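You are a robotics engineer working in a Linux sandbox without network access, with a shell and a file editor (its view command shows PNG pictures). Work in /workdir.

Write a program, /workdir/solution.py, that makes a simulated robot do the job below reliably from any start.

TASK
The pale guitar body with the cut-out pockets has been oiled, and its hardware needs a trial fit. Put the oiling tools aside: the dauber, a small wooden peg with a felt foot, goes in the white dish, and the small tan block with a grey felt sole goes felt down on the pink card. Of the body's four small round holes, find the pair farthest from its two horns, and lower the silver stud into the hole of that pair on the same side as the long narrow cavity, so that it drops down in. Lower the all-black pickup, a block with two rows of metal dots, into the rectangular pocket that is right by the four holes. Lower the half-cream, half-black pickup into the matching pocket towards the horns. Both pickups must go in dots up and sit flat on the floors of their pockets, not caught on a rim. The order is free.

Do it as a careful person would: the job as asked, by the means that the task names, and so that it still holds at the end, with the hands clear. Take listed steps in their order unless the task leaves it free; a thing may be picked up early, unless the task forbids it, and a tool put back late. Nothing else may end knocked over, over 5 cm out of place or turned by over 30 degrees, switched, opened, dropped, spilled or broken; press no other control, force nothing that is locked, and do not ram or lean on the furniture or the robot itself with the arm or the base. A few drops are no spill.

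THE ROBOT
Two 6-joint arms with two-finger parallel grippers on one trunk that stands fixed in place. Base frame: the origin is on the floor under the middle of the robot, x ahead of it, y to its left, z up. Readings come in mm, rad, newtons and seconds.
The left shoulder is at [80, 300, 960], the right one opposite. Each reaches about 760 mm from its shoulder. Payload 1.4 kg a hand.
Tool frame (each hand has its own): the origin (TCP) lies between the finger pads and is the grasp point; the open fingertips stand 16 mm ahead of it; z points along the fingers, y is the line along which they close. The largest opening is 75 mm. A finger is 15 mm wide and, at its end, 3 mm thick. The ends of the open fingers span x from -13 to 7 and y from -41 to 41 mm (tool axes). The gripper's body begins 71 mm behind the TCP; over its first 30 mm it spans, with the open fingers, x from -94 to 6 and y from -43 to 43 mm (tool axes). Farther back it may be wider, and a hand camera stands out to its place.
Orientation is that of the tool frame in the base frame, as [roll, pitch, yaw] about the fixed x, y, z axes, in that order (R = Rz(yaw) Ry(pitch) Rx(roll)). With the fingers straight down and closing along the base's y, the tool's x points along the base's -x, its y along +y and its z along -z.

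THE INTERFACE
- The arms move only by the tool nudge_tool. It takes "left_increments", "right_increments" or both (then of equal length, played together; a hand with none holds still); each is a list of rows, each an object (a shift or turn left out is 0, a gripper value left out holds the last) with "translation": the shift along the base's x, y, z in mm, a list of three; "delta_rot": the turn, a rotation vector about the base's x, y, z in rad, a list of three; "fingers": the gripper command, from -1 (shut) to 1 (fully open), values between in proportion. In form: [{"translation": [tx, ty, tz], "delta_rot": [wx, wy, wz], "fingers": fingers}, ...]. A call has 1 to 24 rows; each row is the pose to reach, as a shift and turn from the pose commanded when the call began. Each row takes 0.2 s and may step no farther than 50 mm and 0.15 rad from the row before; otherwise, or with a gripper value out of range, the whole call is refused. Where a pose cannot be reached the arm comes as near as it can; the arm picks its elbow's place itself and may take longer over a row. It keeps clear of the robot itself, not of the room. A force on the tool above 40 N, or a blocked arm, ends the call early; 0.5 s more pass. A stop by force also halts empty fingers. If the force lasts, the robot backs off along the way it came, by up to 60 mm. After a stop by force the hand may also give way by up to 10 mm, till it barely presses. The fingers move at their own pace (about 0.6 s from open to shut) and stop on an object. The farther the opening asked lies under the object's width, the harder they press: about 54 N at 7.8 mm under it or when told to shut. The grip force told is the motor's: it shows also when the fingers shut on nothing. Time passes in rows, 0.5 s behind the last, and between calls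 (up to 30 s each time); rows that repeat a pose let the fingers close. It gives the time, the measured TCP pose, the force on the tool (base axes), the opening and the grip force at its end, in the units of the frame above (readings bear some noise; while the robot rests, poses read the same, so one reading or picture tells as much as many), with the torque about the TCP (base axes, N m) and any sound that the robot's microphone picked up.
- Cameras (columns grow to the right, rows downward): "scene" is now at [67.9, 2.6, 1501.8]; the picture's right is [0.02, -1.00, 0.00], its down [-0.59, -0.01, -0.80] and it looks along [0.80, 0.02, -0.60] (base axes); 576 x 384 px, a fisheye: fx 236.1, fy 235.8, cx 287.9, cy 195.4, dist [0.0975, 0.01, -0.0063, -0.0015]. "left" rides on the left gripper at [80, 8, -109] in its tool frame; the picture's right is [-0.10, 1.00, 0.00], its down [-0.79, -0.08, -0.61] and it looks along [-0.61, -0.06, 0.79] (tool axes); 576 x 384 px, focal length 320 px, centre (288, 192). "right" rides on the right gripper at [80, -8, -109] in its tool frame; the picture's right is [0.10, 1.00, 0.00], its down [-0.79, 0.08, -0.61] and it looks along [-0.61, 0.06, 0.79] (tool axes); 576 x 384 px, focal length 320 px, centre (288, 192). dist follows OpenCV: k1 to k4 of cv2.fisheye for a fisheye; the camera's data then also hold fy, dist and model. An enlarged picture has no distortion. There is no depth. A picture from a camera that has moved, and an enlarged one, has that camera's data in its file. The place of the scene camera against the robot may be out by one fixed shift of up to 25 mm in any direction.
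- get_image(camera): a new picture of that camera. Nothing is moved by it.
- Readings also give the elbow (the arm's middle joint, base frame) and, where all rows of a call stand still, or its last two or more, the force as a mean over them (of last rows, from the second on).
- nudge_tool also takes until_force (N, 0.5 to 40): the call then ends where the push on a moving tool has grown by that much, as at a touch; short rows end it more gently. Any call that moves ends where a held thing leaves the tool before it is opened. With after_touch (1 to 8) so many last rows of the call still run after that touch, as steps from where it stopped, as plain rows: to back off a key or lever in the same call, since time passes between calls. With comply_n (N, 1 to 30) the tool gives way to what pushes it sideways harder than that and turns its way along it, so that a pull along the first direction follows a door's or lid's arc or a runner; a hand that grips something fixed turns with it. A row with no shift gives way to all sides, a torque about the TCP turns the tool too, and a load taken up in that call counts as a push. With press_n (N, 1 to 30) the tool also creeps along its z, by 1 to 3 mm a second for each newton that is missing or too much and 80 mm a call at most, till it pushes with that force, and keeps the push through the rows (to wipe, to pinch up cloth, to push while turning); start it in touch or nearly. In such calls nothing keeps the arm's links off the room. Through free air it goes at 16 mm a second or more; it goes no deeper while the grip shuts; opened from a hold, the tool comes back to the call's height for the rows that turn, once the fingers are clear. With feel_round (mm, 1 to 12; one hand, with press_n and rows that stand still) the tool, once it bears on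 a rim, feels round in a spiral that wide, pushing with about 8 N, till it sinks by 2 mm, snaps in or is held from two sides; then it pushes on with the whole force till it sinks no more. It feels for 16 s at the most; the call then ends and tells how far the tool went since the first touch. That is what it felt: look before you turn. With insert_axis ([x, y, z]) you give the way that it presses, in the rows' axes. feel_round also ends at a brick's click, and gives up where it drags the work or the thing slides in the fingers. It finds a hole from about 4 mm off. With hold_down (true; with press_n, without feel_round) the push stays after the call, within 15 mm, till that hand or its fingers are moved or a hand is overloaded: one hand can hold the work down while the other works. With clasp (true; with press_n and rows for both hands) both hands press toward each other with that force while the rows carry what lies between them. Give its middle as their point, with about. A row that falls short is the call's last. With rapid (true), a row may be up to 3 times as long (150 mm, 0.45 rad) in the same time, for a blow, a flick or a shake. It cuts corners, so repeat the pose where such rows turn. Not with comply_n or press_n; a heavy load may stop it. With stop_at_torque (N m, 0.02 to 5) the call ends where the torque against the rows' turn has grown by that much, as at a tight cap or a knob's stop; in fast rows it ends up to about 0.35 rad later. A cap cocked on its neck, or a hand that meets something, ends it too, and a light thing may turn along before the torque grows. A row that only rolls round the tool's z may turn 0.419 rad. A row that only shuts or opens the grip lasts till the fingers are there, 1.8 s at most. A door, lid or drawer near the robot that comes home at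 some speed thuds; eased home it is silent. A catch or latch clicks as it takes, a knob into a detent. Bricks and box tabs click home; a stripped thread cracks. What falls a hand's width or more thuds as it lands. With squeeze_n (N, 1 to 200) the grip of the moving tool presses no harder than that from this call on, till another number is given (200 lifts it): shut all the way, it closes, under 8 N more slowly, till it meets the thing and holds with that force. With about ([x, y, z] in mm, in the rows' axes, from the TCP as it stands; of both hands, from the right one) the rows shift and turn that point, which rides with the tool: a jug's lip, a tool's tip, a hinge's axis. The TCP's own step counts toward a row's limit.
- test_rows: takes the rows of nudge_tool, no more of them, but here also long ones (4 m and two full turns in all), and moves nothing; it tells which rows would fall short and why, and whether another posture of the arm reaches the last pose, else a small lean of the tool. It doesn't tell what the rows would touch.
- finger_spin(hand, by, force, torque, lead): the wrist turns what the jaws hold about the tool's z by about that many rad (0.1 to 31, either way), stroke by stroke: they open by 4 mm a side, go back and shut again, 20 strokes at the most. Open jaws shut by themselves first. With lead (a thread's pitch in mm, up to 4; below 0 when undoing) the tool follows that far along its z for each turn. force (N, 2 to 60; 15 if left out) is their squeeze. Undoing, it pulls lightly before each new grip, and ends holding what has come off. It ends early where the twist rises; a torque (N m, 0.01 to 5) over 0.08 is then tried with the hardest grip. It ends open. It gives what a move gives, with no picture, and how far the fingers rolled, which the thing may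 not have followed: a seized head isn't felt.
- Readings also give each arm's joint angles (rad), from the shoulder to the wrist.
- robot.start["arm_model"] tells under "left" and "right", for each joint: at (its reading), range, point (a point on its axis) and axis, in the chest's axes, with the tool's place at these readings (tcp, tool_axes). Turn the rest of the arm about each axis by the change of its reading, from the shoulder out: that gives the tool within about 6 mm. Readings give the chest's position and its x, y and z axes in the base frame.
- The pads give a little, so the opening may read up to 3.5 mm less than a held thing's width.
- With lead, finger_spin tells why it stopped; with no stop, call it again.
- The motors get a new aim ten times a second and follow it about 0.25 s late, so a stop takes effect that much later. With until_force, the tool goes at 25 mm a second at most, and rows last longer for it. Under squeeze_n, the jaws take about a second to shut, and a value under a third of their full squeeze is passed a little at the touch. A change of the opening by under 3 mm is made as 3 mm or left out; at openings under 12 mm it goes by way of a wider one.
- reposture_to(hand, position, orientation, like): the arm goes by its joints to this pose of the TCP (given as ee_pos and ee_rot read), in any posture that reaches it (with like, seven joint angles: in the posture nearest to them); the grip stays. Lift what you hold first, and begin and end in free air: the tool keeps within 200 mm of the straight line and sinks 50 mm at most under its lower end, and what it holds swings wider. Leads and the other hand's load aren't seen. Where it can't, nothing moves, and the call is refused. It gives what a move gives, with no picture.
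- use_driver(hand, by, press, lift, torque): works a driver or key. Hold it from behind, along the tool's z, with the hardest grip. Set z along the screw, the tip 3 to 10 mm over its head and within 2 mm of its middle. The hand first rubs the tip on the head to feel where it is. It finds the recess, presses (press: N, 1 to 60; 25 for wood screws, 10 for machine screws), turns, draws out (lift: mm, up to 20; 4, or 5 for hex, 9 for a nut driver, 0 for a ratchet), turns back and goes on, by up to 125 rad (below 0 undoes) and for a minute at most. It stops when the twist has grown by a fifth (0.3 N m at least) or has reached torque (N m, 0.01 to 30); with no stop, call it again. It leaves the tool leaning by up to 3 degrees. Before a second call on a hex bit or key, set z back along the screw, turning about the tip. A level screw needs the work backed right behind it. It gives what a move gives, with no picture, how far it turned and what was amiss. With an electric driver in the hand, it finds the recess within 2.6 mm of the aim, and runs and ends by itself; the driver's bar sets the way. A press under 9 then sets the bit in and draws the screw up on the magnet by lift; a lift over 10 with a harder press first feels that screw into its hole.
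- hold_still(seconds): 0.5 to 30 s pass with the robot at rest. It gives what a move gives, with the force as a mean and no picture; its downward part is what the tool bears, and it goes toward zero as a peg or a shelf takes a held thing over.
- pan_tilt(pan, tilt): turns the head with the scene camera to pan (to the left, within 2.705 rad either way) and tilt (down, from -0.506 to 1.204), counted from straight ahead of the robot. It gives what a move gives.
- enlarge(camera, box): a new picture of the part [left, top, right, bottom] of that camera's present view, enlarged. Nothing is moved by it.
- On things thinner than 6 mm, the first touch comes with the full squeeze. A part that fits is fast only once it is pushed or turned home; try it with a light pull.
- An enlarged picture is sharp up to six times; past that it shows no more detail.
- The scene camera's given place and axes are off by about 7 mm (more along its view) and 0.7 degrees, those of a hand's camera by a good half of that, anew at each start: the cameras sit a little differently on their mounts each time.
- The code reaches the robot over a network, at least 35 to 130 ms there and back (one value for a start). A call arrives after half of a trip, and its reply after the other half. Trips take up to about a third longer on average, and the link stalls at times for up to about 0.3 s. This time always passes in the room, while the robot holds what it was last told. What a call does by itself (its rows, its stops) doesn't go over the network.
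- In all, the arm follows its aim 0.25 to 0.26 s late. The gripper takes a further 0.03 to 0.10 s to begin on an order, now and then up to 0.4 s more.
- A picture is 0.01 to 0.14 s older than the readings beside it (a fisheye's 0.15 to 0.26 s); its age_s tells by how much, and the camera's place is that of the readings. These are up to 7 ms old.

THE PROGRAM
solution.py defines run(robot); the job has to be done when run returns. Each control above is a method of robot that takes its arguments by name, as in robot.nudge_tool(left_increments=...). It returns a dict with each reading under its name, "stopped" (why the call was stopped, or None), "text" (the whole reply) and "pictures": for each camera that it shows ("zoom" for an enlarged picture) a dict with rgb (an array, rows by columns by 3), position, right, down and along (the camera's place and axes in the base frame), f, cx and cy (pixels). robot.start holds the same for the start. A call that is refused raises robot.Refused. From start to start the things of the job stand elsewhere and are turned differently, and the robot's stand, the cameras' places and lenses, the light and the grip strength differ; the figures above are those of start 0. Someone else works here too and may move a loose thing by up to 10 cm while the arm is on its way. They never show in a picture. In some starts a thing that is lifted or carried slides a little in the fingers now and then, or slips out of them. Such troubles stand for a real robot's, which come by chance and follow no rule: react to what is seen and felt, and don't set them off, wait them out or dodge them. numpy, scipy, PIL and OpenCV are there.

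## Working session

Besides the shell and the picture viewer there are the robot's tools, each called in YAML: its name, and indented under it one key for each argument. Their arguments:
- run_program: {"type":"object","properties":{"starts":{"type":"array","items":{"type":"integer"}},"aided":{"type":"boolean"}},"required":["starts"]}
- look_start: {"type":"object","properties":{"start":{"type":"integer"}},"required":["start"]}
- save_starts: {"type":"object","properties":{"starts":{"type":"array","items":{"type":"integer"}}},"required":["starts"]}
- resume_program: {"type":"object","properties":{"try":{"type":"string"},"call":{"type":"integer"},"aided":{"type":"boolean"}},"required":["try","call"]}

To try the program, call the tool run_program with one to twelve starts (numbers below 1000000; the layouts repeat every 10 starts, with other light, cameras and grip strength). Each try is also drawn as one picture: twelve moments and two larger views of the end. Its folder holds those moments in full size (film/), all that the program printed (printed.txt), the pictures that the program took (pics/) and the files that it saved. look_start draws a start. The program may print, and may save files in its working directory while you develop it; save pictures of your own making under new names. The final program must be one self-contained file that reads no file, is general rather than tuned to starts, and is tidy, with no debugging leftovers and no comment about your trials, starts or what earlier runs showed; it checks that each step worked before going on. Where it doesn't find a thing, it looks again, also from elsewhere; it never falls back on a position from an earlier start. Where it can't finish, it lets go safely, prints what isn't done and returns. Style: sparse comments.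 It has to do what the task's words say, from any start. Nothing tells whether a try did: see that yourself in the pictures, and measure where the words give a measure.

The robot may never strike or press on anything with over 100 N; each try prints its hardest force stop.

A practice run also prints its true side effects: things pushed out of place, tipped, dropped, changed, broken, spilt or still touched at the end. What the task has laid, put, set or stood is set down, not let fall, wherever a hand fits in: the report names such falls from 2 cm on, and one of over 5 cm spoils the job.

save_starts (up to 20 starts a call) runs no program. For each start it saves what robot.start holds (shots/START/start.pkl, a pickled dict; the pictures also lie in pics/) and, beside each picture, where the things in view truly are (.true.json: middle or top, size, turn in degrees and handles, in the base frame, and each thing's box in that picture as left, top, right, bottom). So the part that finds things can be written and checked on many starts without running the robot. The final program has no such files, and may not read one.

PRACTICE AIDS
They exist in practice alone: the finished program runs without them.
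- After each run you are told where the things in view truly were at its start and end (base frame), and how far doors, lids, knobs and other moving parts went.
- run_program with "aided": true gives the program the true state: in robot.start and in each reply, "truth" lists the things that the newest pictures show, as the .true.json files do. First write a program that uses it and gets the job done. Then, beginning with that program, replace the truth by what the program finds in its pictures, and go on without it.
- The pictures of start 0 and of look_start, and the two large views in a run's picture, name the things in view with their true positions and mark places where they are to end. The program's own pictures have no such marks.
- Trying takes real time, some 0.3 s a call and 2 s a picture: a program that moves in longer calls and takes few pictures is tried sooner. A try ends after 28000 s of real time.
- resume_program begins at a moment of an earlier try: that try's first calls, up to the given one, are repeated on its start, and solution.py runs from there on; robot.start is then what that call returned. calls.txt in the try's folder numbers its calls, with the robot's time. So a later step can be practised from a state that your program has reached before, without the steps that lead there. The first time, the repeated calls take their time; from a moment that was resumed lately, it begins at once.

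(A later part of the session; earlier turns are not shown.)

```bash
cd /workdir/dev; cat parts/g_job.py
```

```text
# ---------------------------------------------------------------- choosing grips

Grip = namedtuple("Grip", "cost arm tool width")
TILTS = np.arange(15, 56, 2.5) * DEG


def opening(width):
    return min(width + 18, 75)


def grips(world, heights, arms, thing, T, opened=opening):
    """The best grip on a thing at T for each arm, pair of faces and tilt of the hand."""
    point = apply(T, thing.grip_height * UP)
    found = {}
    for arm, (angle, width, short) in itertools.product(arms, thing.grips):
        azimuth, body = arm.azimuth(point), arm.body(opened(width))
        if thing.period:
            headings = bearing(T[:, 0]) + angle + np.array([0, np.pi])
        else:
            headings = azimuth + np.arange(-60, 61, 15) * DEG
        for heading, tilt in itertools.product(headings, TILTS):
            aside = abs(wrap(heading - azimuth))
            if aside > 110 * DEG:
                continue
            tool = pose(point - short * turn(heading * UP)[:, 0], hand_axes(heading, tilt)) @ pose(-PAD)
            room = min(arm.room(tool), arm.room(raised(tool, 15)) + 0.05)
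            clear = world.clearance(heights, apply(tool, body)) if room > 0.1 else -1
            if clear < 2:
                continue
            cost = 8 * max(0.45 - room, 0) + 0.4 * aside ** 2 + 2 * (tilt - 30 * DEG) ** 2 + 0.3 * max(6 - clear, 0)
            cost += 0.5 * (width > 60) + 0.02 * short
            key = arm.side, angle, short, tilt
            if key not in found or cost < found[key].cost:
                found[key] = Grip(cost, arm, tool, width)
    return found


def pairing(picks, places):
    """The cheapest pair of grips that agree in arm, faces and tilt, with its cost."""
    pairs = [(pick.cost + places[key].cost, pick, places[key]) for key, pick in picks.items() if key in places]
    return min(pairs, key=lambda pair: pair[0], default=(np.inf, None, None))


# ---------------------------------------------------------------- the job

class Job:
    def __init__(self, robot):
        self.robot = robot
        self.world = World(robot)
        self.arms = [Arm(robot, side) for side in ("left", "right")]
        self.dauber, self.block, self.cream, self.black, self.stud, self.dish, self.card = self.world.things
        self.seats = {self.cream: NECK_POCKET, self.black: BRIDGE_POCKET, self.stud: STUD_HOLE}
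        self.play = {self.cream: 3.0, self.black: 3.0, self.stud: 0.35}
        self.holders = {self.dauber: self.dish, self.block: self.card}
        self.order = [self.dauber, self.block, self.cream, self.black, self.stud]

    def goal(self, thing):
        if thing in self.seats:
            return self.world.guitar @ self.seats[thing]
        holder = self.holders[thing]
        return raised(holder.T, 2 if holder is self.card else 3.5)

    def started(self, thing):
        """Whether this is the stud, and it sticks in its hole."""
        if thing is not self.stud or thing.T is None:
            return False
        return thing.T[2, 3] < TOP - 3 and np.linalg.norm((thing.T - self.goal(thing))[:2, 3]) < 8

    def release_pose(self, thing, goal):
        """Where the thing is let go: the fingers have no room in a pocket or a hole."""
        return raised(goal, {self.stud: 26, self.cream: 12, self.black: 12}.get(thing, 0))

    def relays(self, thing, heights, picks, places):
        """Ways by a bare spot of the bench, where the thing can be taken anew."""
        world = self.world
        tint = world.plan.sample(world.plan.tint, world.plan.pixels(apply(inv(world.plan.told), world.grid)))
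        taken = (np.abs(tint) > [0.45, 0.06, 0.08]).any(2) | (heights > BENCH + 1)
        taken = np.where(widened(np.uint8(taken), 4), TOP, 0)
        foot = np.vstack([thing.shape.points * [scale, scale, 0] for scale in (0.5, 1)])
        middle = world.guitar[1, 3]
        options = []
        for y, yaw in itertools.product(middle + np.arange(-120, 121, 30), np.arange(0, np.pi, 30 * DEG)):
            spots = (pose((x, y, BENCH), yaw * UP) for x in np.arange(560, 380, -5))
            spot = next((T for T in spots if world.clearance(taken, apply(T, foot)) > 0), None)
            if spot is not None:
                between = grips(world, heights, self.arms, thing, spot)
                first, second = pairing(picks, between), pairing(between, places)
                options.append((first[0] + second[0], *first[1:], spot))
        return options

    def choose(self, thing):
        """Grips for taking the thing and for setting it down, and where that is, if not at its goal."""
        world = self.world
        heights = world.heights(2, but=thing)
        if self.started(thing):  # taken by the rim of its head, it can go all the way with the fingers clear of the wood
            picks = grips(world, heights, self.arms, thing, raised(thing.T, 6.2))
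            if not picks:
                raise Failed("no arm can push the stud down")
            return min(picks.values(), key=lambda grip: grip.cost), None, None
        picks = grips(world, heights, self.arms, thing, thing.T)
        goal = self.release_pose(thing, self.goal(thing))
        options = []
        for degrees in (0, 15, -15, 30, -30, 45, -45, 60, -60, 75, -75, 90) if thing is self.block else (0,):
            turned = goal @ pose(rot=degrees * DEG * UP)
            places = grips(world, heights - 4 * (thing in self.seats), self.arms, thing, turned, lambda width: width + 8)
            cost, pick, place = pairing(picks, places)
            options.append((cost + abs(degrees) / 60, pick, place, None))
        if min(option[0] for option in options) > 3.5:
            options += [(cost + 2.5, *rest) for cost, *rest in self.relays(thing, heights, picks, places)]
        cost, pick, place, spot = min(options, key=lambda option: option[0])
        if pick is None or cost == np.inf:
            raise Failed(f"no arm can bring the {thing.name} to its place")
        return pick, place, spot

    def cross(self, arm, goal, gap=None):
        """Takes the hand to a pose, just high enough above all that is known to stand on the way."""
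        world = self.world
        heights = world.heights(12, but=arm.held)
        points = arm.body(max(arm.gap, gap or 0))
        if arm.held:
            points = np.vstack([points, apply(arm.hold, arm.held.shape.points)])
        start = arm.tool
        for level in min(start[2, 3], goal[2, 3]) + np.arange(0, 200, 8):
            ends = [arm.eased(raised(T, max(level - T[2, 3], 0))) for T in (start, goal)]
            way = [ends[0], *arm.path(*ends, 10)]
            if min(world.clearance(heights, apply(T, points)) for T in way) > 14:
                break
        if level > start[2, 3] + 3:
            arm.move(ends[0], step=20)
            arm.settle(ends[0], 8, 5, 3 * DEG, 2)
        arm.move(ends[1], gap=gap)
        if level > goal[2, 3] + 3:
            arm.move(arm.eased(goal), step=20)

    def take(self, thing, grip):
        world, arm = self.world, grip.arm
        relative = inv(thing.T) @ grip.tool

        def approach(height):
            return arm.above(thing.T @ relative, height)

        def sight(reach):
            return world.sight_thing(arm, thing, world.hand_view(arm, apply(thing.T, 1.2 * thing.shape.points)), reach)
        self.cross(arm, approach(55), opening(grip.width))
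        world.sight_guitar(arm, [world.hand_view(arm)])
        if not sight(12):
            raise Failed(f"the {thing.name} is not where it was")
        arm.settle(approach(22), 2, 3, tries=3)
        if not sight(5):
            raise Failed(f"the {thing.name} is not where it was")
        arm.move(approach(4), step=8)
        sight(3)
        if not arm.settle(approach(0), 1.0, 1.2) and not arm.settle(approach(0), 2.5, 3, 2 * DEG, 1):
            raise Failed(f"the fingers do not get round the {thing.name}")
        hold = inv(arm.tool) @ thing.T
        arm.set_gap(0)
        if not -5 < arm.gap - grip.width < 2.5:
            arm.set_gap(opening(grip.width))
            raise Failed(f"the fingers did not close on the {thing.name}")
        arm.held = thing
        arm.hold = arm.first_hold = pose((0, -apply(hold, thing.grip_height * UP)[1], 0)) @ hold

    def look(self, arm, goal):
        """Measures the held thing against the fingers, and the hand against the guitar if that is in view."""
        world, thing = self.world, arm.held
        points = np.vstack([apply(T, thing.shape.points) for T in (arm.tool @ arm.hold, goal)])
        views = [world.hand_view(arm), world.hand_view(arm, points)]
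        world.sight_held(arm, views[1])
        seen = world.sight_guitar(arm, views)
        thing.T = arm.tool @ arm.hold
        return seen

    def sunk(self, arm, mouth):
        """Looks how far the held thing's foot is below the guitar's top."""
        if not self.look(arm, mouth):
            raise Failed("the guitar body is not where it was")
        return TOP - arm.held.T[2, 3]

    def hover(self, arm, aim, lengthwise, sideways):
        """Steers the held thing by sight till it hangs level just over the aim, within these tolerances."""
        for _ in range(10):
            self.sunk(arm, aim)
            miss = twist_between(arm.held.T, aim)
            aside = miss[:3] @ arm.tool[:3, 1]
            skew = np.linalg.norm(miss[3:]) > 1.2 * DEG
            if miss[2] > -5 and np.linalg.norm(miss[:2]) < lengthwise and abs(aside) < sideways and not skew:
                return True
            step = 0.8 * np.r_[miss[:2], max(miss[2] + 3, -8), miss[3:] * skew]
            arm.move(nudged(arm.held.T, step) @ inv(arm.hold))
        return False

    def lift_clear(self, arm):
        arm.settle(raised(arm.tool, TOP + 8 - arm.held.T[2, 3]), 6, 3, 5 * DEG)

    def insert_pickup(self, arm, mouth, width):
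        """Lowers the pickup into its pocket as far as the fingers allow."""
        thing = arm.held
        depth = min(apply(mouth @ inv(arm.hold), arm.body(width + 10))[:, 2].min() - TOP - 2.5, 15)
        ahead = np.cross(arm.tool[:3, 1], UP)
        for offset in (0, -1.3, 1.3, 0, -2.6, 2.6):  # sight is least sure along its own line
            if not self.hover(arm, pose(offset * ahead) @ mouth, 1.15, 1.15):
                continue
            sunk, inside = TOP - thing.T[2, 3], False
            for push in range(4):
                arm.move(raised(arm.tool, -min((depth if inside else 4.5) - sunk, 9)))
                sunk = self.sunk(arm, mouth)
                inside = sunk > 2.5 and lean_of(thing.T) < 4 * DEG
                if inside and (sunk > depth - 2 or push > 1 and sunk > 4):
                    return
                if not inside and (push or sunk > 2.5):
                    break
            self.lift_clear(arm)
        raise Failed(f"the {thing.name} does not go into its pocket")

    def start_stud(self, arm, mouth):
        """Slides the stud's tip lightly onto the snug hole, and pushes it in far enough to stand by itself."""
        left = arm.tool[:3, 1]
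        ahead = np.cross(left, UP)
        bias = np.zeros(3)
        for aside in (0, 0, 0.5, -0.5, 0, 0.5, -0.5, 1, -1):
            self.hover(arm, pose(bias - 2 * ahead + aside * left) @ mouth, 1.2, 0.4)
            touching = raised(arm.tool, TOP + bias[2] - 3 - self.stud.T[2, 3])
            arm.move(touching, pose(4 * ahead) @ touching)
            arm.press(8, 3)
            sunk = self.sunk(arm, mouth)
            if 1.8 < sunk < 5:
                arm.press(11, 4)
                sunk = self.sunk(arm, mouth)
            if sunk > 4 and lean_of(self.stud.T) < 7 * DEG:
                return
            # The tip stands on the wood, so any height seen for it is an error along the line of sight.
            sight = self.stud.T[:3, 3] - (arm.tool @ arm.mount)[:3, 3]
            bias = sight * np.clip(-sunk / sight[2], -0.025, 0.025)
            self.lift_clear(arm)
        raise Failed("the stud does not go into its hole")

    def press_home(self, arm):
        goal = self.goal(self.stud)
        height = self.stud.T[2, 3] - goal[2, 3]
        for force in (10, 12, 12, 13, 13, 14):
            arm.press(force, min(height, 6))
            before, height = height, TOP - goal[2, 3] - self.sunk(arm, arm.held.T)
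            if height < 0.7 or height < 2.5 and before - height < 0.4:
                break
        self.let_go(arm, self.stud.T)
        self.world.sight_seated(arm, self.stud, self.play[self.stud])

    def set_down(self, arm, goal):
        """Lowers the held thing till it stands."""
        def height():
            return (arm.tool @ arm.hold)[2, 3] - goal[2, 3]
        arm.settle(raised(goal, max(height() - 12, 6)) @ inv(arm.hold), 2, 4, tries=3)
        for _ in range(8):
            before = height()
            if before < 0:
                return
            arm.move(raised(goal, max(before - 25, -1.5) if before < 9 else 5) @ inv(arm.hold), step=8)
            if height() < 3 and before - height() < 0.7:
                return
        raise Failed(f"the {arm.held.name} does not go down")

    def put(self, grip, spot=None):
        """Brings the held thing to its goal, or to the given spot, and lets it go."""
        world, arm, thing = self.world, grip.arm, grip.arm.held
        holder = self.holders.get(thing) if spot is None else None
        seated = spot is None and holder is None
        goal = self.goal(thing) if spot is None else spot
        spin = wrap(bearing((grip.tool @ arm.hold)[:, 0]) - bearing(goal[:, 0]))
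        goal = goal @ pose(rot=(np.round(spin / np.pi) * np.pi if thing.period and not holder else spin) * UP)
        rim = TOP if seated else BENCH + DISH_HEIGHT if holder is self.dish else goal[2, 3]
        mouth = raised(goal, rim - goal[2, 3])
        self.cross(arm, arm.above(mouth @ inv(arm.hold), 18))
        if seated and thing is self.stud:
            self.start_stud(arm, mouth)
            goal = thing.T
        elif seated:
            self.insert_pickup(arm, mouth, grip.width)
        else:
            self.look(arm, mouth)
            if holder:
                if not world.sight_thing(arm, holder, world.hand_view(arm), 15):
                    raise Failed(f"the {holder.name} is not where it was")
                goal = pose(self.goal(thing)[:3, 3], goal[:3, :3])
            self.set_down(arm, goal)
        self.let_go(arm, goal)
        if seated and thing is not self.stud:
            world.sight_seated(arm, thing, self.play[thing])

    def let_go(self, arm, T):
        arm.set_gap(min(arm.gap + 12, 75))
        arm.held.T, arm.held = T, None
        arm.move(arm.above(arm.tool, 25), step=10)

    def put_back(self, grip, origin):
        arm = grip.arm
        try:
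            self.cross(arm, raised(origin, 18) @ inv(arm.hold))
            self.set_down(arm, origin)
        except Failed as why:
            print(why)
            arm.check_grip()
        if arm.held:
            self.let_go(arm, origin)

    def attempt(self, thing):
        pick, place, spot = self.choose(thing)
        arm = pick.arm
        try:
            if not arm.calibrated:
                self.world.calibrate(arm)
            self.take(thing, pick)
            origin = thing.T
            if place:
                self.put(place, spot)
            else:
                self.press_home(arm)
        except Failed as why:
            print(why)
            arm.check_grip()
            if arm.held and self.started(thing):
                self.let_go(arm, thing.T)
            elif arm.held:
                self.put_back(pick, origin)
        arm.move(arm.above(arm.tool, 50), step=15)
        arm.park()

    def in_place(self, thing):
        if thing.T is None or self.holders.get(thing, thing).T is None:
            return False
        miss = inv(self.goal(thing)) @ thing.T
        across, height = (self.play[thing] + 3, 2.5) if thing in self.seats else (14, 5)
        return np.linalg.norm(miss[:2, 3]) < across and abs(miss[2, 3]) < height and lean_of(miss) < 4 * DEG

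    def work(self):
        for arm in self.arms:
            arm.travel(pose(arm.reading[:3, 3] + [-15, 0, 110], arm.reading[:3, :3]))
            arm.park()
        tries = dict.fromkeys(self.order, 6)
        while True:
            self.world.review(self.seats)
            thing = next((thing for thing in self.order if tries[thing] and not self.in_place(thing)), None)
            if thing is None:
                return
            if thing.T is None or self.holders.get(thing, thing).T is None:
                tries[thing] = max(tries[thing] - 3, 0)
                continue
            tries[thing] -= 1
            try:
                self.attempt(thing)
            except Failed as why:
                print(why)


def run(robot):
    job = Job(robot)
    try:
        job.work()
    except Failed as why:
        print(why)
    undone = [thing.name for thing in job.order if not job.in_place(thing)]
    print("Not in place: " + ", ".join(undone) if undone else "Everything is in place.")
```

```bash
cd /workdir/dev; cat parts/e_arm.py
```

```text
# ---------------------------------------------------------------- the arms

PAD = np.array([-1.5, 0, 7.0])  # the middle of the pads' ends, where things are taken


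def finger_edges(gap):
    points, directions = [], []
    for side in (1, -1):
        line = FINGER * [1, side, 1] + [0, side * gap / 2, 0]
        for a, b, count in zip(line, line[1:], (12, 12, 2, 5, 12)):
            points.append(np.linspace(a + 0.15 * (b - a), b - 0.15 * (b - a), count))
            directions.append(np.tile(-side * unit(b - a), (count, 1)))
    points = np.vstack(points)
    return points, np.vstack(directions), np.tile(LIGHTER, (len(points), 1)).astype(float)


def hand_solids(gap):
    """The fingers and the gripper's body as convex solids in the tool's frame."""
    tip = np.vstack([FINGER[1:], [[-6, 2.8, 15.6], [-27, 6, -12], [6, 0, -12]]])
    root = np.vstack([FINGER[[0, 1, 5]], [[6, 0, -12], [6, 0, -71], [6, 25, -71], [-60, 0, -71], [-60, 25, -71]]])
    fingers = [part * [1, side, 1] + [0, side * gap / 2, 0] for side in (1, -1) for part in (tip, root)]
    return fingers + [box((-94, 6), (-43, 43), (-101, -71))]


class Arm:
    """One arm. The world's frame is the one the head camera sees; the arm learns how its readings differ from it."""

    UPPER, FORE, WRIST = 264.0, 252.2, 74.0
    WRIST_CENTRE = np.array([-43.6, 0, -166.5])
    # Errors: the base's twist, joints two to five, droop with reach, the tool's twist, and a twist that holds nearby.
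    PRIOR = spread([15, 15, 4], np.array([0.3, 0.3, 1.0]) * DEG, np.array([0.4, 0.5, 0.8, 0.8, 0.2]) * DEG,
                   [4] * 3, [3 * DEG] * 3, [2] * 3, [0.3 * DEG] * 3)
    BANDS = np.array([5, 10, 7, 6, 5, 4.5]) / 1000  # how far each joint trails its aim through friction and play
    PLAY = 0.0025  # the first joint's share of that which its reading does not show
    STIFFNESS = np.array([80, 80, 80, 10, 10, 10]) * 1000.0  # of the joints' drives, N mm per rad
    FLEX = 0.45  # mm per N by which the readings sink under a push while the tool stands still

    def __init__(self, robot, side):
        self.robot, self.side, self.state = robot, side, robot.start
        self.sign = 1 if side == "left" else -1
        self.shoulder = np.array([60.0, 300.0 * self.sign, 960.0])
        self.lens = View(robot.start["pictures"][side])
        self.told_mount = self.mount = inv(self.reading) @ self.lens.told
        self.error, self.cov = np.zeros(len(self.PRIOR)), self.PRIOR.copy()
        self.last_look = self.reading
        self.slack, self.play = np.zeros(6), 0.0
        self.calibrated = False
        self.held = self.hold = self.first_hold = None

    @property
    def reading(self):
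        axes = Rotation.from_euler("xyz", self.state[self.side + "_ee_rot"]).as_matrix()
        return pose(self.state[self.side + "_ee_pos"], axes)

    @property
    def gap(self):
        return self.state[self.side + "_finger_gap"]

    @property
    def swing(self):
        """The first joint's turn to the left; the two arms count it in mirrored ways."""
        return -self.sign * self.state[self.side + "_joint angles"][0]

    @property
    def tool(self):
        return self.corrected(self.reading)

    def azimuth(self, point):
        return bearing(point[:2] - self.shoulder[:2])

    def posture(self, reading):
        """Places and axes of the joints, and how much room the tightest of them has left (rad)."""
        centre = apply(reading, self.WRIST_CENTRE)
        azimuth = self.azimuth(centre)
        out, across = np.array([np.cos(azimuth), np.sin(azimuth), 0]), np.array([-np.sin(azimuth), np.cos(azimuth), 0])
        fingers = reading[:3, 2]
        link = unit(fingers - (fingers @ across) * across)
        shoulder, wrist = self.shoulder + 20 * out, centre - self.WRIST * link
        span = np.linalg.norm(wrist - shoulder)
        straight = (span ** 2 - self.UPPER ** 2 - self.FORE ** 2) / (2 * self.UPPER * self.FORE)
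        bend = np.arccos(np.clip(straight, -1, 1))
        upper = np.arctan2((wrist - shoulder) @ out, wrist[2] - shoulder[2]) - bend * self.FORE / (self.UPPER + self.FORE)
        elbow = shoulder + self.UPPER * (np.sin(upper) * out + np.cos(upper) * UP)
        pitch = wrap(np.arctan2(link @ out, link[2]) - upper - bend) - 0.24
        hinge = np.cross(across, link)
        roll = np.arctan2(hinge @ reading[:3, 1], hinge @ reading[:3, 0])
        room = min(bend - 0.25 - 5 * max(straight - 1, 0), 2.7 - bend, 4 * (1.51 - abs(pitch)), 2.0 - abs(roll),
                   1.35 - abs(np.arcsin(fingers @ across)), 2 * (upper + 0.6))
        return [(shoulder - 20 * out, UP), (shoulder, across), (elbow, across), (wrist, across), (centre, hinge),
                (centre, fingers)], room

    def screws(self, reading):
        """The tool's twist for a unit turn of each joint, a row to the joint."""
        return np.array([np.r_[np.cross(axis, reading[:3, 3] - point), axis] for point, axis in self.posture(reading)[0]])

    def nearness(self, reading):
        twist = twist_between(self.last_look, reading)
        return np.exp(-(np.linalg.norm(twist[:3]) + 150 * np.linalg.norm(twist[3:])) / 250)

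    def arrive(self, reading):
        """Lets the error that held near the last look fade on the way to this one."""
        fade = np.r_[np.ones(17), np.full(6, min(self.nearness(reading), 0.99))]
        self.error = fade * self.error
        self.cov = np.outer(fade, fade) * self.cov + (1 - fade ** 2) * self.PRIOR
        if self.nearness(reading) < 0.999:
            loose = self.screws(reading) * np.array([[1.2], [0.3], [0.3], [0.5], [2.5], [2.5]]) / 1000
            self.cov[17:, 17:] += loose.T @ loose
        self.last_look = reading

    def corrector(self, reading):
        """The tool's pose in the world at this reading, as a function of the errors."""
        screws, near = self.screws(reading), self.nearness(reading)
        droop = screws[1] * (np.linalg.norm(reading[:2, 3] - self.shoulder[:2]) - 500) / 100

        def corrected(error):
            base = nudged(pose(self.shoulder), error[:6]) @ pose(-self.shoulder)
            twist = np.r_[self.play, error[6:10], 0] @ screws + error[10] * droop + near * error[17:]
            return base @ nudged(reading, twist) @ pose(error[11:14], error[14:17])
        return corrected

    def corrected(self, reading):
        return self.corrector(reading)(self.error)

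    def reading_for(self, T):
        reading = T
        for _ in range(3):
            reading = reading @ inv(self.corrected(reading)) @ T
        return reading

    def room(self, T):
        base = nudged(pose(self.shoulder), self.error[:6]) @ pose(-self.shoulder)
        return self.posture(inv(base) @ T @ inv(pose(self.error[11:14], self.error[14:17])))[1]

    def eased(self, T):
        """T with the fingers tilted outward as far as it takes to be in reach."""
        azimuth = self.azimuth(T[:3, 3])
        tilts = [nudged(T, np.r_[0, 0, 0, np.sin(azimuth), -np.cos(azimuth), 0] * k * DEG) for k in range(25)]
        return max(tilts, key=lambda tilted: min(self.room(tilted), 0.2))

    def above(self, T, height):
        """T raised and drawn back along the fingers' heading, which keeps it in reach."""
        return self.eased(pose(T[:3, 3] + height * (UP - 0.6 * T[:3, 2] * [1, 1, 0]), T[:3, :3]))

    def body(self, gap):
        """Points on the fingers, the gripper and the camera, in the tool's frame."""
        camera = apply(self.mount, box((-13, 0, 13), (-13, 13), (-28, -14, 0)))
        lines = [FINGER * [1, side, 1] + [0, side * gap / 2, 0] for side in (1, -1)]
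        lines += [box([6], [side * gap / 2], (15, -71)) for side in (1, -1)]
        return np.vstack([camera, *hand_solids(gap), *(along(line, 5)[0] for line in lines)])

    def command(self, start, aims, gap=None):
        twists = [twist_between(start, aim) for aim in aims]
        rows = [{"translation": twist[:3].tolist(), "delta_rot": twist[3:].tolist()} for twist in twists]
        if gap is not None:
            rows = [dict(row, fingers=float(np.clip(gap / 37.5 - 1, -1, 1))) for row in rows]
        try:
            self.state = self.robot.nudge_tool(**{self.side + "_increments": rows})
        except self.robot.Refused as why:
            raise Failed(f"a move of the {self.side} arm was refused: {why}")

    def aims(self, poses):
        """What to command for these readings so that each joint's slack is taken up on the way, and the slack then."""
        slack, aims = self.slack, []
        taken_up = slack @ self.screws(self.reading)
        for before, T in zip([self.reading] + poses, poses):
            screws = self.screws(T)
            limit = np.maximum(self.BANDS, np.abs(slack))
            slack = np.clip(slack + 4 * np.linalg.lstsq(screws.T, twist_between(before, T), rcond=1e-6)[0], -limit, limit)
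            aims.append(nudged(T, slack @ screws - taken_up))
        return aims, slack

    def send(self, poses, gap=None):
        """Goes through these readings in one call, and learns from where it ends how much slack is taken up."""
        aims, slack = self.aims(poses)
        screws = self.screws(poses[-1])
        swing = self.swing
        self.command(self.reading, aims, gap)
        play = np.clip(self.play + swing - self.swing, -self.PLAY, self.PLAY)
        miss = twist_between(poses[-1], self.reading) + (play - self.play) * screws[0]
        doubt = spread(0.5 * self.BANDS) @ screws
        slack = slack - 0.7 * doubt @ np.linalg.solve(screws.T @ doubt + spread([0.7] * 3, [0.002] * 3), miss)
        self.slack, self.play = np.clip(slack, -1.2 * self.BANDS, 1.2 * self.BANDS), play
        if self.state["stopped"]:
            raise Failed(f"the {self.side} arm was stopped: {self.state['stopped']}")

    def loaded(self, reading, force):
        """The aim at which the soft joints push straight down with this force while the tool stays at the reading."""
        aim, pads = reading, apply(reading, PAD)
        for (point, axis), stiffness in zip(self.posture(reading)[0][::-1], self.STIFFNESS[::-1]):
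            aim = pose(point, axis * (axis @ np.cross(pads - point, -force * UP)) / stiffness) @ pose(-point) @ aim
        return aim

    def press(self, force, sink, approach=()):
        """Pushes straight down on what may give way by about that far, and eases off again where it got to.

        The approach, pairs of a reading and a force, is played first.
        """
        start, light = approach[-1] if approach else (self.reading, 0)
        ramp = np.minimum(np.arange(1, 12) / 8, 1)
        poses, forces = zip(*approach, *((raised(start, -s * sink), light + s * (force - light)) for s in ramp))
        aims, self.slack = self.aims(list(poses))
        lead = twist_between(poses[-1], aims[-1])
        aims = [self.reading, *map(self.loaded, aims, forces)]
        for first in range(1, len(aims), 24):
            self.command(aims[first - 1], aims[first:first + 24])
            if self.state["stopped"]:  # a stop takes the push off by itself
                self.slack = np.zeros(6)
                return
        rest = nudged(raised(start, min(self.reading[2, 3] - start[2, 3] + self.FLEX * force, 0)), lead)
        self.command(aims[-1], [self.loaded(rest, s * force) for s in np.linspace(1, 0, 7)[1:]])

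    def path(self, start, goal, step):
        """Readings between two, along an arc round the shoulder."""
        swing = wrap(self.azimuth(goal[:3, 3]) - self.azimuth(start[:3, 3]))

        def swung(T, angle):
            return pose(self.shoulder, angle * UP) @ pose(-self.shoulder) @ T
        twist = twist_between(start, swung(goal, -swing))
        radius = max(np.linalg.norm(T[:2, 3] - self.shoulder[:2]) for T in (start, goal))
        length = np.hypot(np.linalg.norm(twist[:3]), radius * swing)
        count = int(max(length / step, (np.linalg.norm(twist[3:]) + abs(swing)) / 0.085, 3)) + 1
        return [swung(nudged(start, s * twist), s * swing) for s in np.arange(1, count + 1) / count]

    def travel(self, *goals, step=22, gap=None):
        poses = [self.reading]
        for goal in goals:
            poses += self.path(poses[-1], goal, step)
        for first in range(1, len(poses), 24):
            shift = twist_between(poses[first - 1], self.reading)
            self.send([nudged(T, shift) for T in poses[first:first + 24]], gap)

    def move(self, *goals, **options):
        self.travel(*map(self.reading_for, goals), **options)

    def settle(self, goal, across=1.0, height=1.5, angle=0.8 * DEG, tries=5):
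        for _ in range(tries):
            miss = twist_between(self.tool, goal)
            if np.linalg.norm(miss[:2]) < across and abs(miss[2]) < height and np.linalg.norm(miss[3:]) < angle:
                return True
            self.move(nudged(self.tool, 0.8 * miss), step=8)
        return False

    def set_gap(self, gap):
        self.send([self.reading] * 2, gap)

    def check_grip(self):
        self.state = self.robot.hold_still(seconds=1.0)
        if self.held and self.gap < 2.5:
            print(f"the {self.held.name} slipped out of the fingers")
            self.held.T = self.held = None

    def park(self):
        self.travel(pose((300, 560 * self.sign, 1100), hand_axes(48 * DEG * self.sign, 35 * DEG)))
```

```bash
cd /workdir/dev; cat parts/f_world.py; cat parts/a_geom.py
```

```text
# ---------------------------------------------------------------- what stands where

class World:
    """The bench as the head camera and the hand cameras see it."""

    CORNER, CELLS = np.array([320.0, -740.0]), (300, 740)  # the mapped area, 2 mm to the cell

    def __init__(self, robot):
        self.robot = robot
        self.things = make_things()
        self.dish = self.things[5]
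        self.guitar = self.lens = self.plan = None
        self.eye_error = np.eye(4)
        cells = np.indices(self.CELLS).transpose(1, 2, 0)
        self.grid = np.dstack([self.CORNER + 2.0 * cells, np.full(self.CELLS, BENCH)])

    def ground(self, points):
        cell = np.clip(apply(inv(self.guitar), points)[..., :2] + 250.5, 0, 499).astype(int)
        return RELIEF[cell[..., 0], cell[..., 1]]

    def heights(self, margin, but=None):
        """Height map of the guitar and the known things, widened by the margin."""
        heights = self.ground(self.grid)
        for thing in self.things:
            if thing.T is not None and thing is not but:
                points = apply(thing.T, thing.shape.points)
                corners = ((points[:, :2] - self.CORNER)[:, ::-1] / 2).round().astype(np.int32)
                patch = cv2.fillConvexPoly(np.zeros_like(heights), cv2.convexHull(corners), points[:, 2].max())
                heights = np.maximum(heights, patch)
        return widened(heights, margin / 2)

    def cell(self, points):
        cell = np.clip((points[..., :2] - self.CORNER) / 2 + 0.5, 0, np.array(self.CELLS) - 1).astype(int)
        return cell[..., 0], cell[..., 1]

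    def clearance(self, heights, points):
        return (points[..., 2] - heights[self.cell(points)]).min()

    def guitar_model(self, view, T):
        tall = [apply(thing.T, thing.shape.points) for thing in self.things if thing.T is not None]
        hidden = view.cover([apply(T @ inv(self.guitar), points) for points in tall if points[:, 2].max() > TOP + 3])
        return Edges(view, T, *GUITAR_EDGES, hidden)

    def model(self, thing, near):
        """A thing's edges, less those that the guitar or other things hide while it stands near that pose."""
        def edges(view, T):
            points, directions, shades = thing.shape.outline(view, T)
            camera = T @ inv(near)
            eye, at = inv(camera)[:3, 3], apply(near, points)
            rays = at[:, None] + unit(eye - at)[:, None] * np.arange(5.0, 120, 4)[:, None]
            seen = (self.ground(rays) < rays[..., 2] + 1).all(1)
            if self.dish.T is not None and thing is not self.dish:
                wall = np.abs(np.linalg.norm(rays[..., :2] - self.dish.T[:2, 3], axis=2) - 35) < 3
                seen &= ~(wall & (rays[..., 2] < BENCH + DISH_HEIGHT)).any(1)
            distance = np.linalg.norm((near[:3, 3] - eye)[:2])
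            before = [apply(camera @ other.T, other.shape.points) for other in self.things
                      if other.T is not None and other is not thing and other.grips
                      and (np.linalg.norm((other.T[:3, 3] - eye)[:2]) < distance - 15 or other.T[2, 3] > near[2, 3] + 1)]
            return Edges(view, T, points[seen], directions[seen], shades[seen], view.cover(before))
        return edges

    # ---- head camera

    def aim_head(self, pan):
        self.robot.pan_tilt(pan=pan, tilt=0.8)
        self.lens = self.robot.get_image(camera="scene")["pictures"]["scene"]

    def head_view(self, centre, reach):
        """Enlarged picture of the head camera round a point."""
        lens = self.lens
        eye = View(lens).told @ self.eye_error
        seen = apply(inv(eye), centre)
        K = np.array([[lens["f"], 0, lens["cx"]], [0, lens["fy"], lens["cy"]], [0, 0, 1]])
        middle = cv2.fisheye.distortPoints((seen[:2] / seen[2]).reshape(1, 1, 2), K, np.array(lens["dist"]))[0, 0]
        half = max(1.05 * lens["f"] * reach / np.linalg.norm(seen), 36)
        middle = np.clip(middle, half, np.array(lens["rgb"].shape[1::-1]) - half)
        reply = self.robot.enlarge(camera="scene", box=[int(v) for v in np.r_[middle - half, middle + half]])
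        return View(reply["pictures"]["zoom"])

    def take_tiles(self):
        return [self.head_view(np.array([580.0, y, BENCH]), 270) for y in (-150, 150, -480, 480)]

    def plan_view(self, tiles):
        """The tiles joined into one picture that looks straight down, a millimetre of bench to the pixel."""
        eye = tiles[0].told @ self.eye_error
        rows, columns = np.indices((2 * self.CELLS[0] + 60, 2 * self.CELLS[1]))
        points = np.dstack([self.CORNER[0] + rows, self.CORNER[1] + columns, np.full(rows.shape, BENCH)])
        seen = apply(inv(eye), points)
        total, weights = 0, 1e-6
        for tile in tiles:
            pixels = tile.pixels(seen)
            weight = np.clip(np.minimum(pixels, tile.size - 1 - pixels).min(-1), 0, None)[..., None] ** 4
            total, weights = total + weight * tile.sample(tile.rgb, pixels), weights + weight
        cy, cx = eye[:2, 3] - self.CORNER + 0.5
        view = View({"rgb": total / weights + 0.5, "f": eye[2, 3] - BENCH, "cx": cx, "cy": cy, "position": eye[:3, 3],
                     "right": [0, 1, 0], "down": [1, 0, 0], "along": [0, 0, -1]})
        logs = np.log(cv2.GaussianBlur(view.rgb.astype(np.float32), (0, 0), 0.8) + 8)
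        tint = np.dstack([logs[..., 1], logs[..., 0] - logs[..., 1], logs[..., 2] - logs[..., 1]])
        view.tint = tint - np.median(tint[140:420:4, 140:-140:4], (0, 1))
        return view

    def match_guitar(self, plan):
        """Rough pose of the guitar, from sliding and turning its outline over the plan view."""
        cells = self.grid[::2, ::2] + [0, 0, TOP - BENCH]
        light = plan.sample(cv2.GaussianBlur(plan.tint[..., 0], (0, 0), 4), plan.pixels(apply(inv(plan.told), cells)))
        slope = np.dstack(np.gradient(light))
        slope = cv2.GaussianBlur(slope / (np.linalg.norm(slope, axis=2, keepdims=True) + 0.03), (0, 0), 1.2)
        slope = np.pad(slope, ((60, 60), (60, 60), (0, 0)))
        matches = []
        for yaw in np.arange(0, 360, 4) * DEG:
            points, directions = (part @ turn(yaw * UP).T for part in GUITAR_EDGES[:2])
            pattern = np.zeros((121, 121, 2), np.float32)
            np.add.at(pattern, tuple((points[:, :2].T / 4 + 60.5).astype(int)), np.cross(directions, UP)[:, :2])
            merit = cv2.matchTemplate(slope, pattern, cv2.TM_CCORR)
            matches.append((merit.max(), pose(cells[np.unravel_index(merit.argmax(), merit.shape)], yaw * UP)))
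        return max(matches, key=lambda match: match[0])[1]

    def survey(self):
        """Looks over the whole bench. The guitar, level and of known size, also corrects the camera's place."""
        tiles = self.take_tiles()
        eye = tiles[0].told @ self.eye_error
        camera, shift = (1, 3) if self.plan is None else (0.02, 10)
        prior = spread([20 * camera] * 3, [0.7 * DEG * camera] * 3, [shift, shift, 0.01, 1e-5, 1e-5, 4 * DEG])
        for anew in (self.plan is None, True):
            if anew:
                self.guitar = self.match_guitar(self.plan_view(tiles))
            found = fit(tiles[:2], self.guitar_model, lambda x: inv(nudged(eye, x[:6])) @ nudged(self.guitar, x[6:]),
                        prior, [14, 14, 10, 10, 8, 6, 4, 3, 2])
            if found.share > 0.7:
                break
        else:
            raise Failed("the guitar body is not to be seen")
        self.eye_error = inv(tiles[0].told) @ nudged(eye, found.x[:6])
        self.guitar = nudged(self.guitar, found.x[6:])
        self.plan = self.plan_view(tiles)

    def candidates(self, thing, count):
        """Poses at which the plan view has the thing's colours, the likeliest first."""
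        plan, step = self.plan, 1 if thing.foot < 10 else 2
        likeness = {tint: np.exp(-0.5 * (((plan.tint - np.float32(TINTS[tint][0])) / np.float32(TINTS[tint][1])) ** 2).sum(2))
                    for _, tint, _ in thing.probes}
        spots = np.dstack([self.grid[..., :2], widened(self.ground(self.grid), thing.foot / 2)])[::step, ::step]
        seen = apply(inv(plan.told), spots).astype(np.float32)
        turns = [turn(yaw * UP) for yaw in np.arange(0, max(thing.period, DEG), 15 * DEG)]
        merit = np.zeros((len(turns), *spots.shape[:2]), np.float32)
        for (k, R), (points, tint, weight) in itertools.product(enumerate(turns), thing.probes):
            for offset in np.float32(points @ R.T @ plan.told[:3, :3]):
                merit[k] += weight / len(points) * plan.sample(likeness[tint], plan.pixels(seen + offset))
        best, found = merit.max(0), []
        for _ in range(count):
            at = np.unravel_index(best.argmax(), best.shape)
            found.append((best[at], pose(spots[at], turns[merit[(slice(None), *at)].argmax()])))
            best[np.linalg.norm(spots[..., :2] - spots[at][:2], axis=2) < 20] = -1
        return found

    def refine(self, thing, T, view, eye, reach=6):
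        """The thing's pose on its support near T, and the share of its edges that the view shows there."""
        scale = view.f / np.linalg.norm(T[:3, 3] - eye[:3, 3])
        prior = spread([reach, reach, 0.1], [1e-4, 1e-4, 8 * DEG if thing.period else 1e-4])
        found = fit([view], self.model(thing, T), lambda x: inv(eye) @ nudged(T, x), prior, [6, 6, 4, 4, 3, 2],
                    (int(reach * scale) + 2, 2))
        return nudged(T, found.x), found.share * (found.hits > 12)

    def inspect(self, thing, T):
        view = self.head_view(T[:3, 3], 90)
        return self.refine(thing, T, view, view.told @ self.eye_error)

    def search(self, thing):
        rated = []
        for merit, T in self.candidates(thing, 5):
            T, share = self.refine(thing, T, self.plan, self.plan.told)
            if merit > 0.2 and share > 0.4:
                rated.append((merit + 2 * share, T))
        rated.sort(key=lambda entry: -entry[0])
        return self.confirm(thing, [T for _, T in rated], 0.6)

    def confirm(self, thing, guesses, least=0.7):
        """Sets the thing's pose by the first guess that a close look bears out."""
        thing.T = None
        for guess in guesses:
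            T, share = self.inspect(thing, guess)
            if share > least:
                thing.T = T
                return True
        return False

    def review(self, seats):
        """Finds each thing where it was or belongs, else anywhere on the bench, also with the head turned aside."""
        missing = list(self.things)
        for pan in (0.0, 0.3, -0.3):
            self.aim_head(pan)
            try:
                self.survey()
            except Failed as why:
                print(why)
                continue
            for thing in list(missing):
                guesses = [thing.T] if thing.T is not None else []
                seat = [self.guitar @ seats[thing]] if thing in seats else []
                if self.confirm(thing, guesses) or self.search(thing) or self.confirm(thing, seat):
                    missing.remove(thing)
            if not missing:
                break
        for thing in missing:
            print(f"the {thing.name} is not to be seen")
            thing.T = None

    # ---- hand cameras

    def hand_view(self, arm, points=None):
        """A picture of the hand's camera, enlarged round the points if there are any."""
        if points is None:
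            view = View(self.robot.get_image(camera=arm.side)["pictures"][arm.side])
        else:
            pixels = arm.lens.pixels(apply(inv(arm.tool @ arm.mount), points))
            low, high = pixels.min(0), pixels.max(0)
            half = arm.lens.size / 2 * np.clip(((high - low + 36) / arm.lens.size).max(), 0.2, 1)
            middle = np.clip((low + high) / 2, half, arm.lens.size - half)
            reply = self.robot.enlarge(camera=arm.side, box=[int(v) for v in np.r_[middle - half, middle + half]])
            view = View(reply["pictures"]["zoom"])
        view.hidden = view.cover([apply(inv(arm.mount), solid) for solid in hand_solids(arm.gap)], int(view.f / 120))
        return view

    def sight(self, arm, views, model, T, prior, reach, rolls=(0,)):
        """Fits a model standing near T together with the arm's errors. Returns its pose, or None if it isn't there."""
        reading = views[0].told @ inv(arm.told_mount)
        arm.arrive(reading)
        corrected, n = arm.corrector(reading), len(arm.error)
        starts = [np.r_[np.zeros(14), roll * arm.mount[:3, 2], np.zeros(n - 11)] for roll in rolls]
        reaches = [12, 12, 8] * (len(rolls) > 1) + [8, 8, 6, 4, 4, 3, 2]
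        found = max((fit(views, model, lambda x: inv(corrected(arm.error + x[:n]) @ arm.mount) @ nudged(T, x[n:]),
                         block_diag(arm.cov, prior), reaches, (reach, 3), start) for start in starts),
                    key=lambda result: result.hits)
        if found.share < 0.55 or found.hits < 25:
            return None
        arm.error, arm.cov = arm.error + found.x[:n], found.cov[:n, :n]
        return nudged(T, found.x[n:])

    def sight_guitar(self, arm, views, reach=18, rolls=(0,)):
        prior = spread([0.2] * 3, [0.05 * DEG] * 3)
        return self.sight(arm, views, self.guitar_model, self.guitar, prior, reach, rolls) is not None

    def sight_thing(self, arm, thing, view, reach):
        prior = spread([reach / 2, reach / 2, 0.5], [0.2 * DEG, 0.2 * DEG, 6 * DEG if thing.period else 1e-4])
        distance = np.linalg.norm(thing.T[:3, 3] - (arm.tool @ arm.mount)[:3, 3])
        T = self.sight(arm, [view], self.model(thing, thing.T), thing.T, prior, int(reach * view.f / distance))
        if T is not None:
            thing.T = pose([*T[:2, 3], thing.T[2, 3]], turn_between(thing.T, T)[2] * UP) @ pose(rot=thing.T[:3, :3])
        return T is not None

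    def sight_held(self, arm, view):
        """Measures how the thing lies in the fingers: between the pads it can only slide and swing."""
        thing, pivot = arm.held, pose(PAD)
        own = inv(pivot) @ arm.first_hold
        prior = spread([2, 0.5, 2], np.array([1.2, 2, 1.2]) * DEG)
        found = fit([view], self.model(thing, arm.tool @ arm.hold), lambda x: inv(arm.mount) @ nudged(pivot, x) @ own,
                    prior, [10, 10, 8, 6, 4, 4, 3, 2], (int(8 * view.f / 140), 3), twist_between(pivot, arm.hold @ inv(own)))
        if found.share < 0.5 or found.hits < 25:
            raise Failed(f"the {thing.name} does not lie in the fingers as it should")
        arm.hold = nudged(pivot, found.x) @ own
        thing.T = arm.tool @ arm.hold

    def sight_seated(self, arm, thing, play):
        """Measures how high and how level a thing lies in an opening that leaves it so much play."""
        view = self.hand_view(arm, apply(thing.T, 1.3 * thing.shape.points))
        self.sight_guitar(arm, [self.hand_view(arm), view])
        prior = spread([play, play, 3], [play * DEG] * 3)
        thing.T = self.sight(arm, [view], self.model(thing, thing.T), thing.T, prior, int(view.f / 30))

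    def calibrate(self, arm):
        """Finds the hand's camera against its own fingers, then the arm's errors against the guitar."""
        offset = self.guitar[:3, 3] - arm.shoulder
        at = arm.shoulder + unit(offset * [1, 1, 0]) * min(np.linalg.norm(offset[:2]) - 150, 470)
        for height in (110, 80, 140):
            arm.move(arm.eased(pose([*at[:2], TOP + height], hand_axes(arm.azimuth(at), 25 * DEG))), gap=75)
            view = self.hand_view(arm)
            hidden, view.hidden = view.hidden, np.zeros_like(view.hidden)
            edges = finger_edges(arm.gap)
            found = fit([view], lambda v, T: Edges(v, T, *edges), lambda x: inv(nudged(arm.told_mount, x)),
                        spread([5] * 3, [0.4 * DEG] * 3), [20, 20, 14, 10, 8, 6, 4, 3, 2], (20, 2))
            if found.share > 0.6:
                arm.mount, view.hidden = nudged(arm.told_mount, found.x), hidden
                if self.sight_guitar(arm, [view], 66, np.arange(-2, 3) * 3 * DEG):
                    arm.calibrated = True
                    return
        raise Failed(f"the {arm.side} hand's camera does not find its bearings")
"""Trial fit of guitar hardware: clears away the oiling tools, then seats a stud and two pickups."""
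import itertools
from collections import namedtuple

import cv2
import numpy as np
from scipy.linalg import block_diag
from scipy.spatial.transform import Rotation

UP = np.array([0.0, 0.0, 1.0])
DEG = np.pi / 180


class Failed(Exception):
    pass


# ---------------------------------------------------------------- geometry (mm, rad, 4 x 4 poses)

def pose(at=(0, 0, 0), rot=None):
    T = np.eye(4)
    T[:3, 3] = at
    if rot is not None:
        T[:3, :3] = turn(rot) if np.ndim(rot) == 1 else rot
    return T


def turn(vector):
    return cv2.Rodrigues(np.asarray(vector, float))[0]


def turn_between(A, B):
    return Rotation.from_matrix(B[:3, :3] @ A[:3, :3].T).as_rotvec()


def inv(T):
    return pose(-T[:3, :3].T @ T[:3, 3], T[:3, :3].T)


def apply(T, points):
    return np.asarray(points) @ T[:3, :3].T + T[:3, 3]


def nudged(T, twist):
    """T shifted by twist[:3] and turned about its own origin by twist[3:], both in the outer axes."""
    return pose(T[:3, 3] + twist[:3], turn(twist[3:]) @ T[:3, :3])


def twist_between(A, B):
    return np.r_[B[:3, 3] - A[:3, 3], turn_between(A, B)]


def raised(T, height):
    return pose(T[:3, 3] + height * UP, T[:3, :3])


def unit(v):
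    return v / np.maximum(np.linalg.norm(v, axis=-1, keepdims=True), 1e-9)


def wrap(angle):
    return (angle + np.pi) % (2 * np.pi) - np.pi


def bearing(v):
    return np.arctan2(v[1], v[0])


def lean_of(T):
    return np.arccos(np.clip(T[2, 2], -1, 1))


def spread(*sigmas):
    return np.diag(np.square(np.hstack(sigmas)))


def hand_axes(heading, tilt):
    """Tool axes with a level closing line and the fingers tilted from straight down towards the heading."""
    z = np.array([np.sin(tilt) * np.cos(heading), np.sin(tilt) * np.sin(heading), -np.cos(tilt)])
    y = np.array([-np.sin(heading), np.cos(heading), 0.0])
    return np.c_[np.cross(y, z), y, z]


def ring(radius, z, centre=(0, 0), count=24):
    a = np.arange(count) * 2 * np.pi / count
    return np.c_[centre[0] + radius * np.cos(a), centre[1] + radius * np.sin(a), np.full(count, z)]


def lathe(*profile):
    return np.vstack([ring(radius, z) for radius, z in profile])


def rounded(length, width, radius, z, y=0.0):
    a = np.linspace(0, np.pi / 2, 5)
    corner = np.c_[length / 2 - radius * (1 - np.cos(a)), width / 2 - radius * (1 - np.sin(a))]
    half = np.vstack([corner, corner[::-1] * [-1, 1]])
    return np.c_[np.vstack([half, -half]) + [0, y], np.full(20, z)]


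def slab(length, width, radius, low, high, y=0.0):
    return np.vstack([rounded(length, width, radius, z, y) for z in (low, high)])


def box(xs, ys, zs):
    return np.array(list(itertools.product(xs, ys, zs)), float)


def along(line, step):
    """Evenly spaced points of a polyline, with its direction at each."""
    run = np.r_[0, np.cumsum(np.linalg.norm(np.diff(line, axis=0), axis=1))]
    count = max(int(run[-1] / step), 1)
    s = (np.arange(count) + 0.5) * run[-1] / count
    i = np.clip(np.searchsorted(run, s) - 1, 0, len(line) - 2)
    direction = unit(line[i + 1] - line[i])
    return line[i] + direction * (s - run[i])[:, None], direction


def closed(line):
    return np.vstack([line, line[:1]])


def widened(image, radius):
    size = 2 * int(round(radius)) + 1
    return cv2.dilate(image, cv2.getStructuringElement(cv2.MORPH_ELLIPSE, (size, size)))
```

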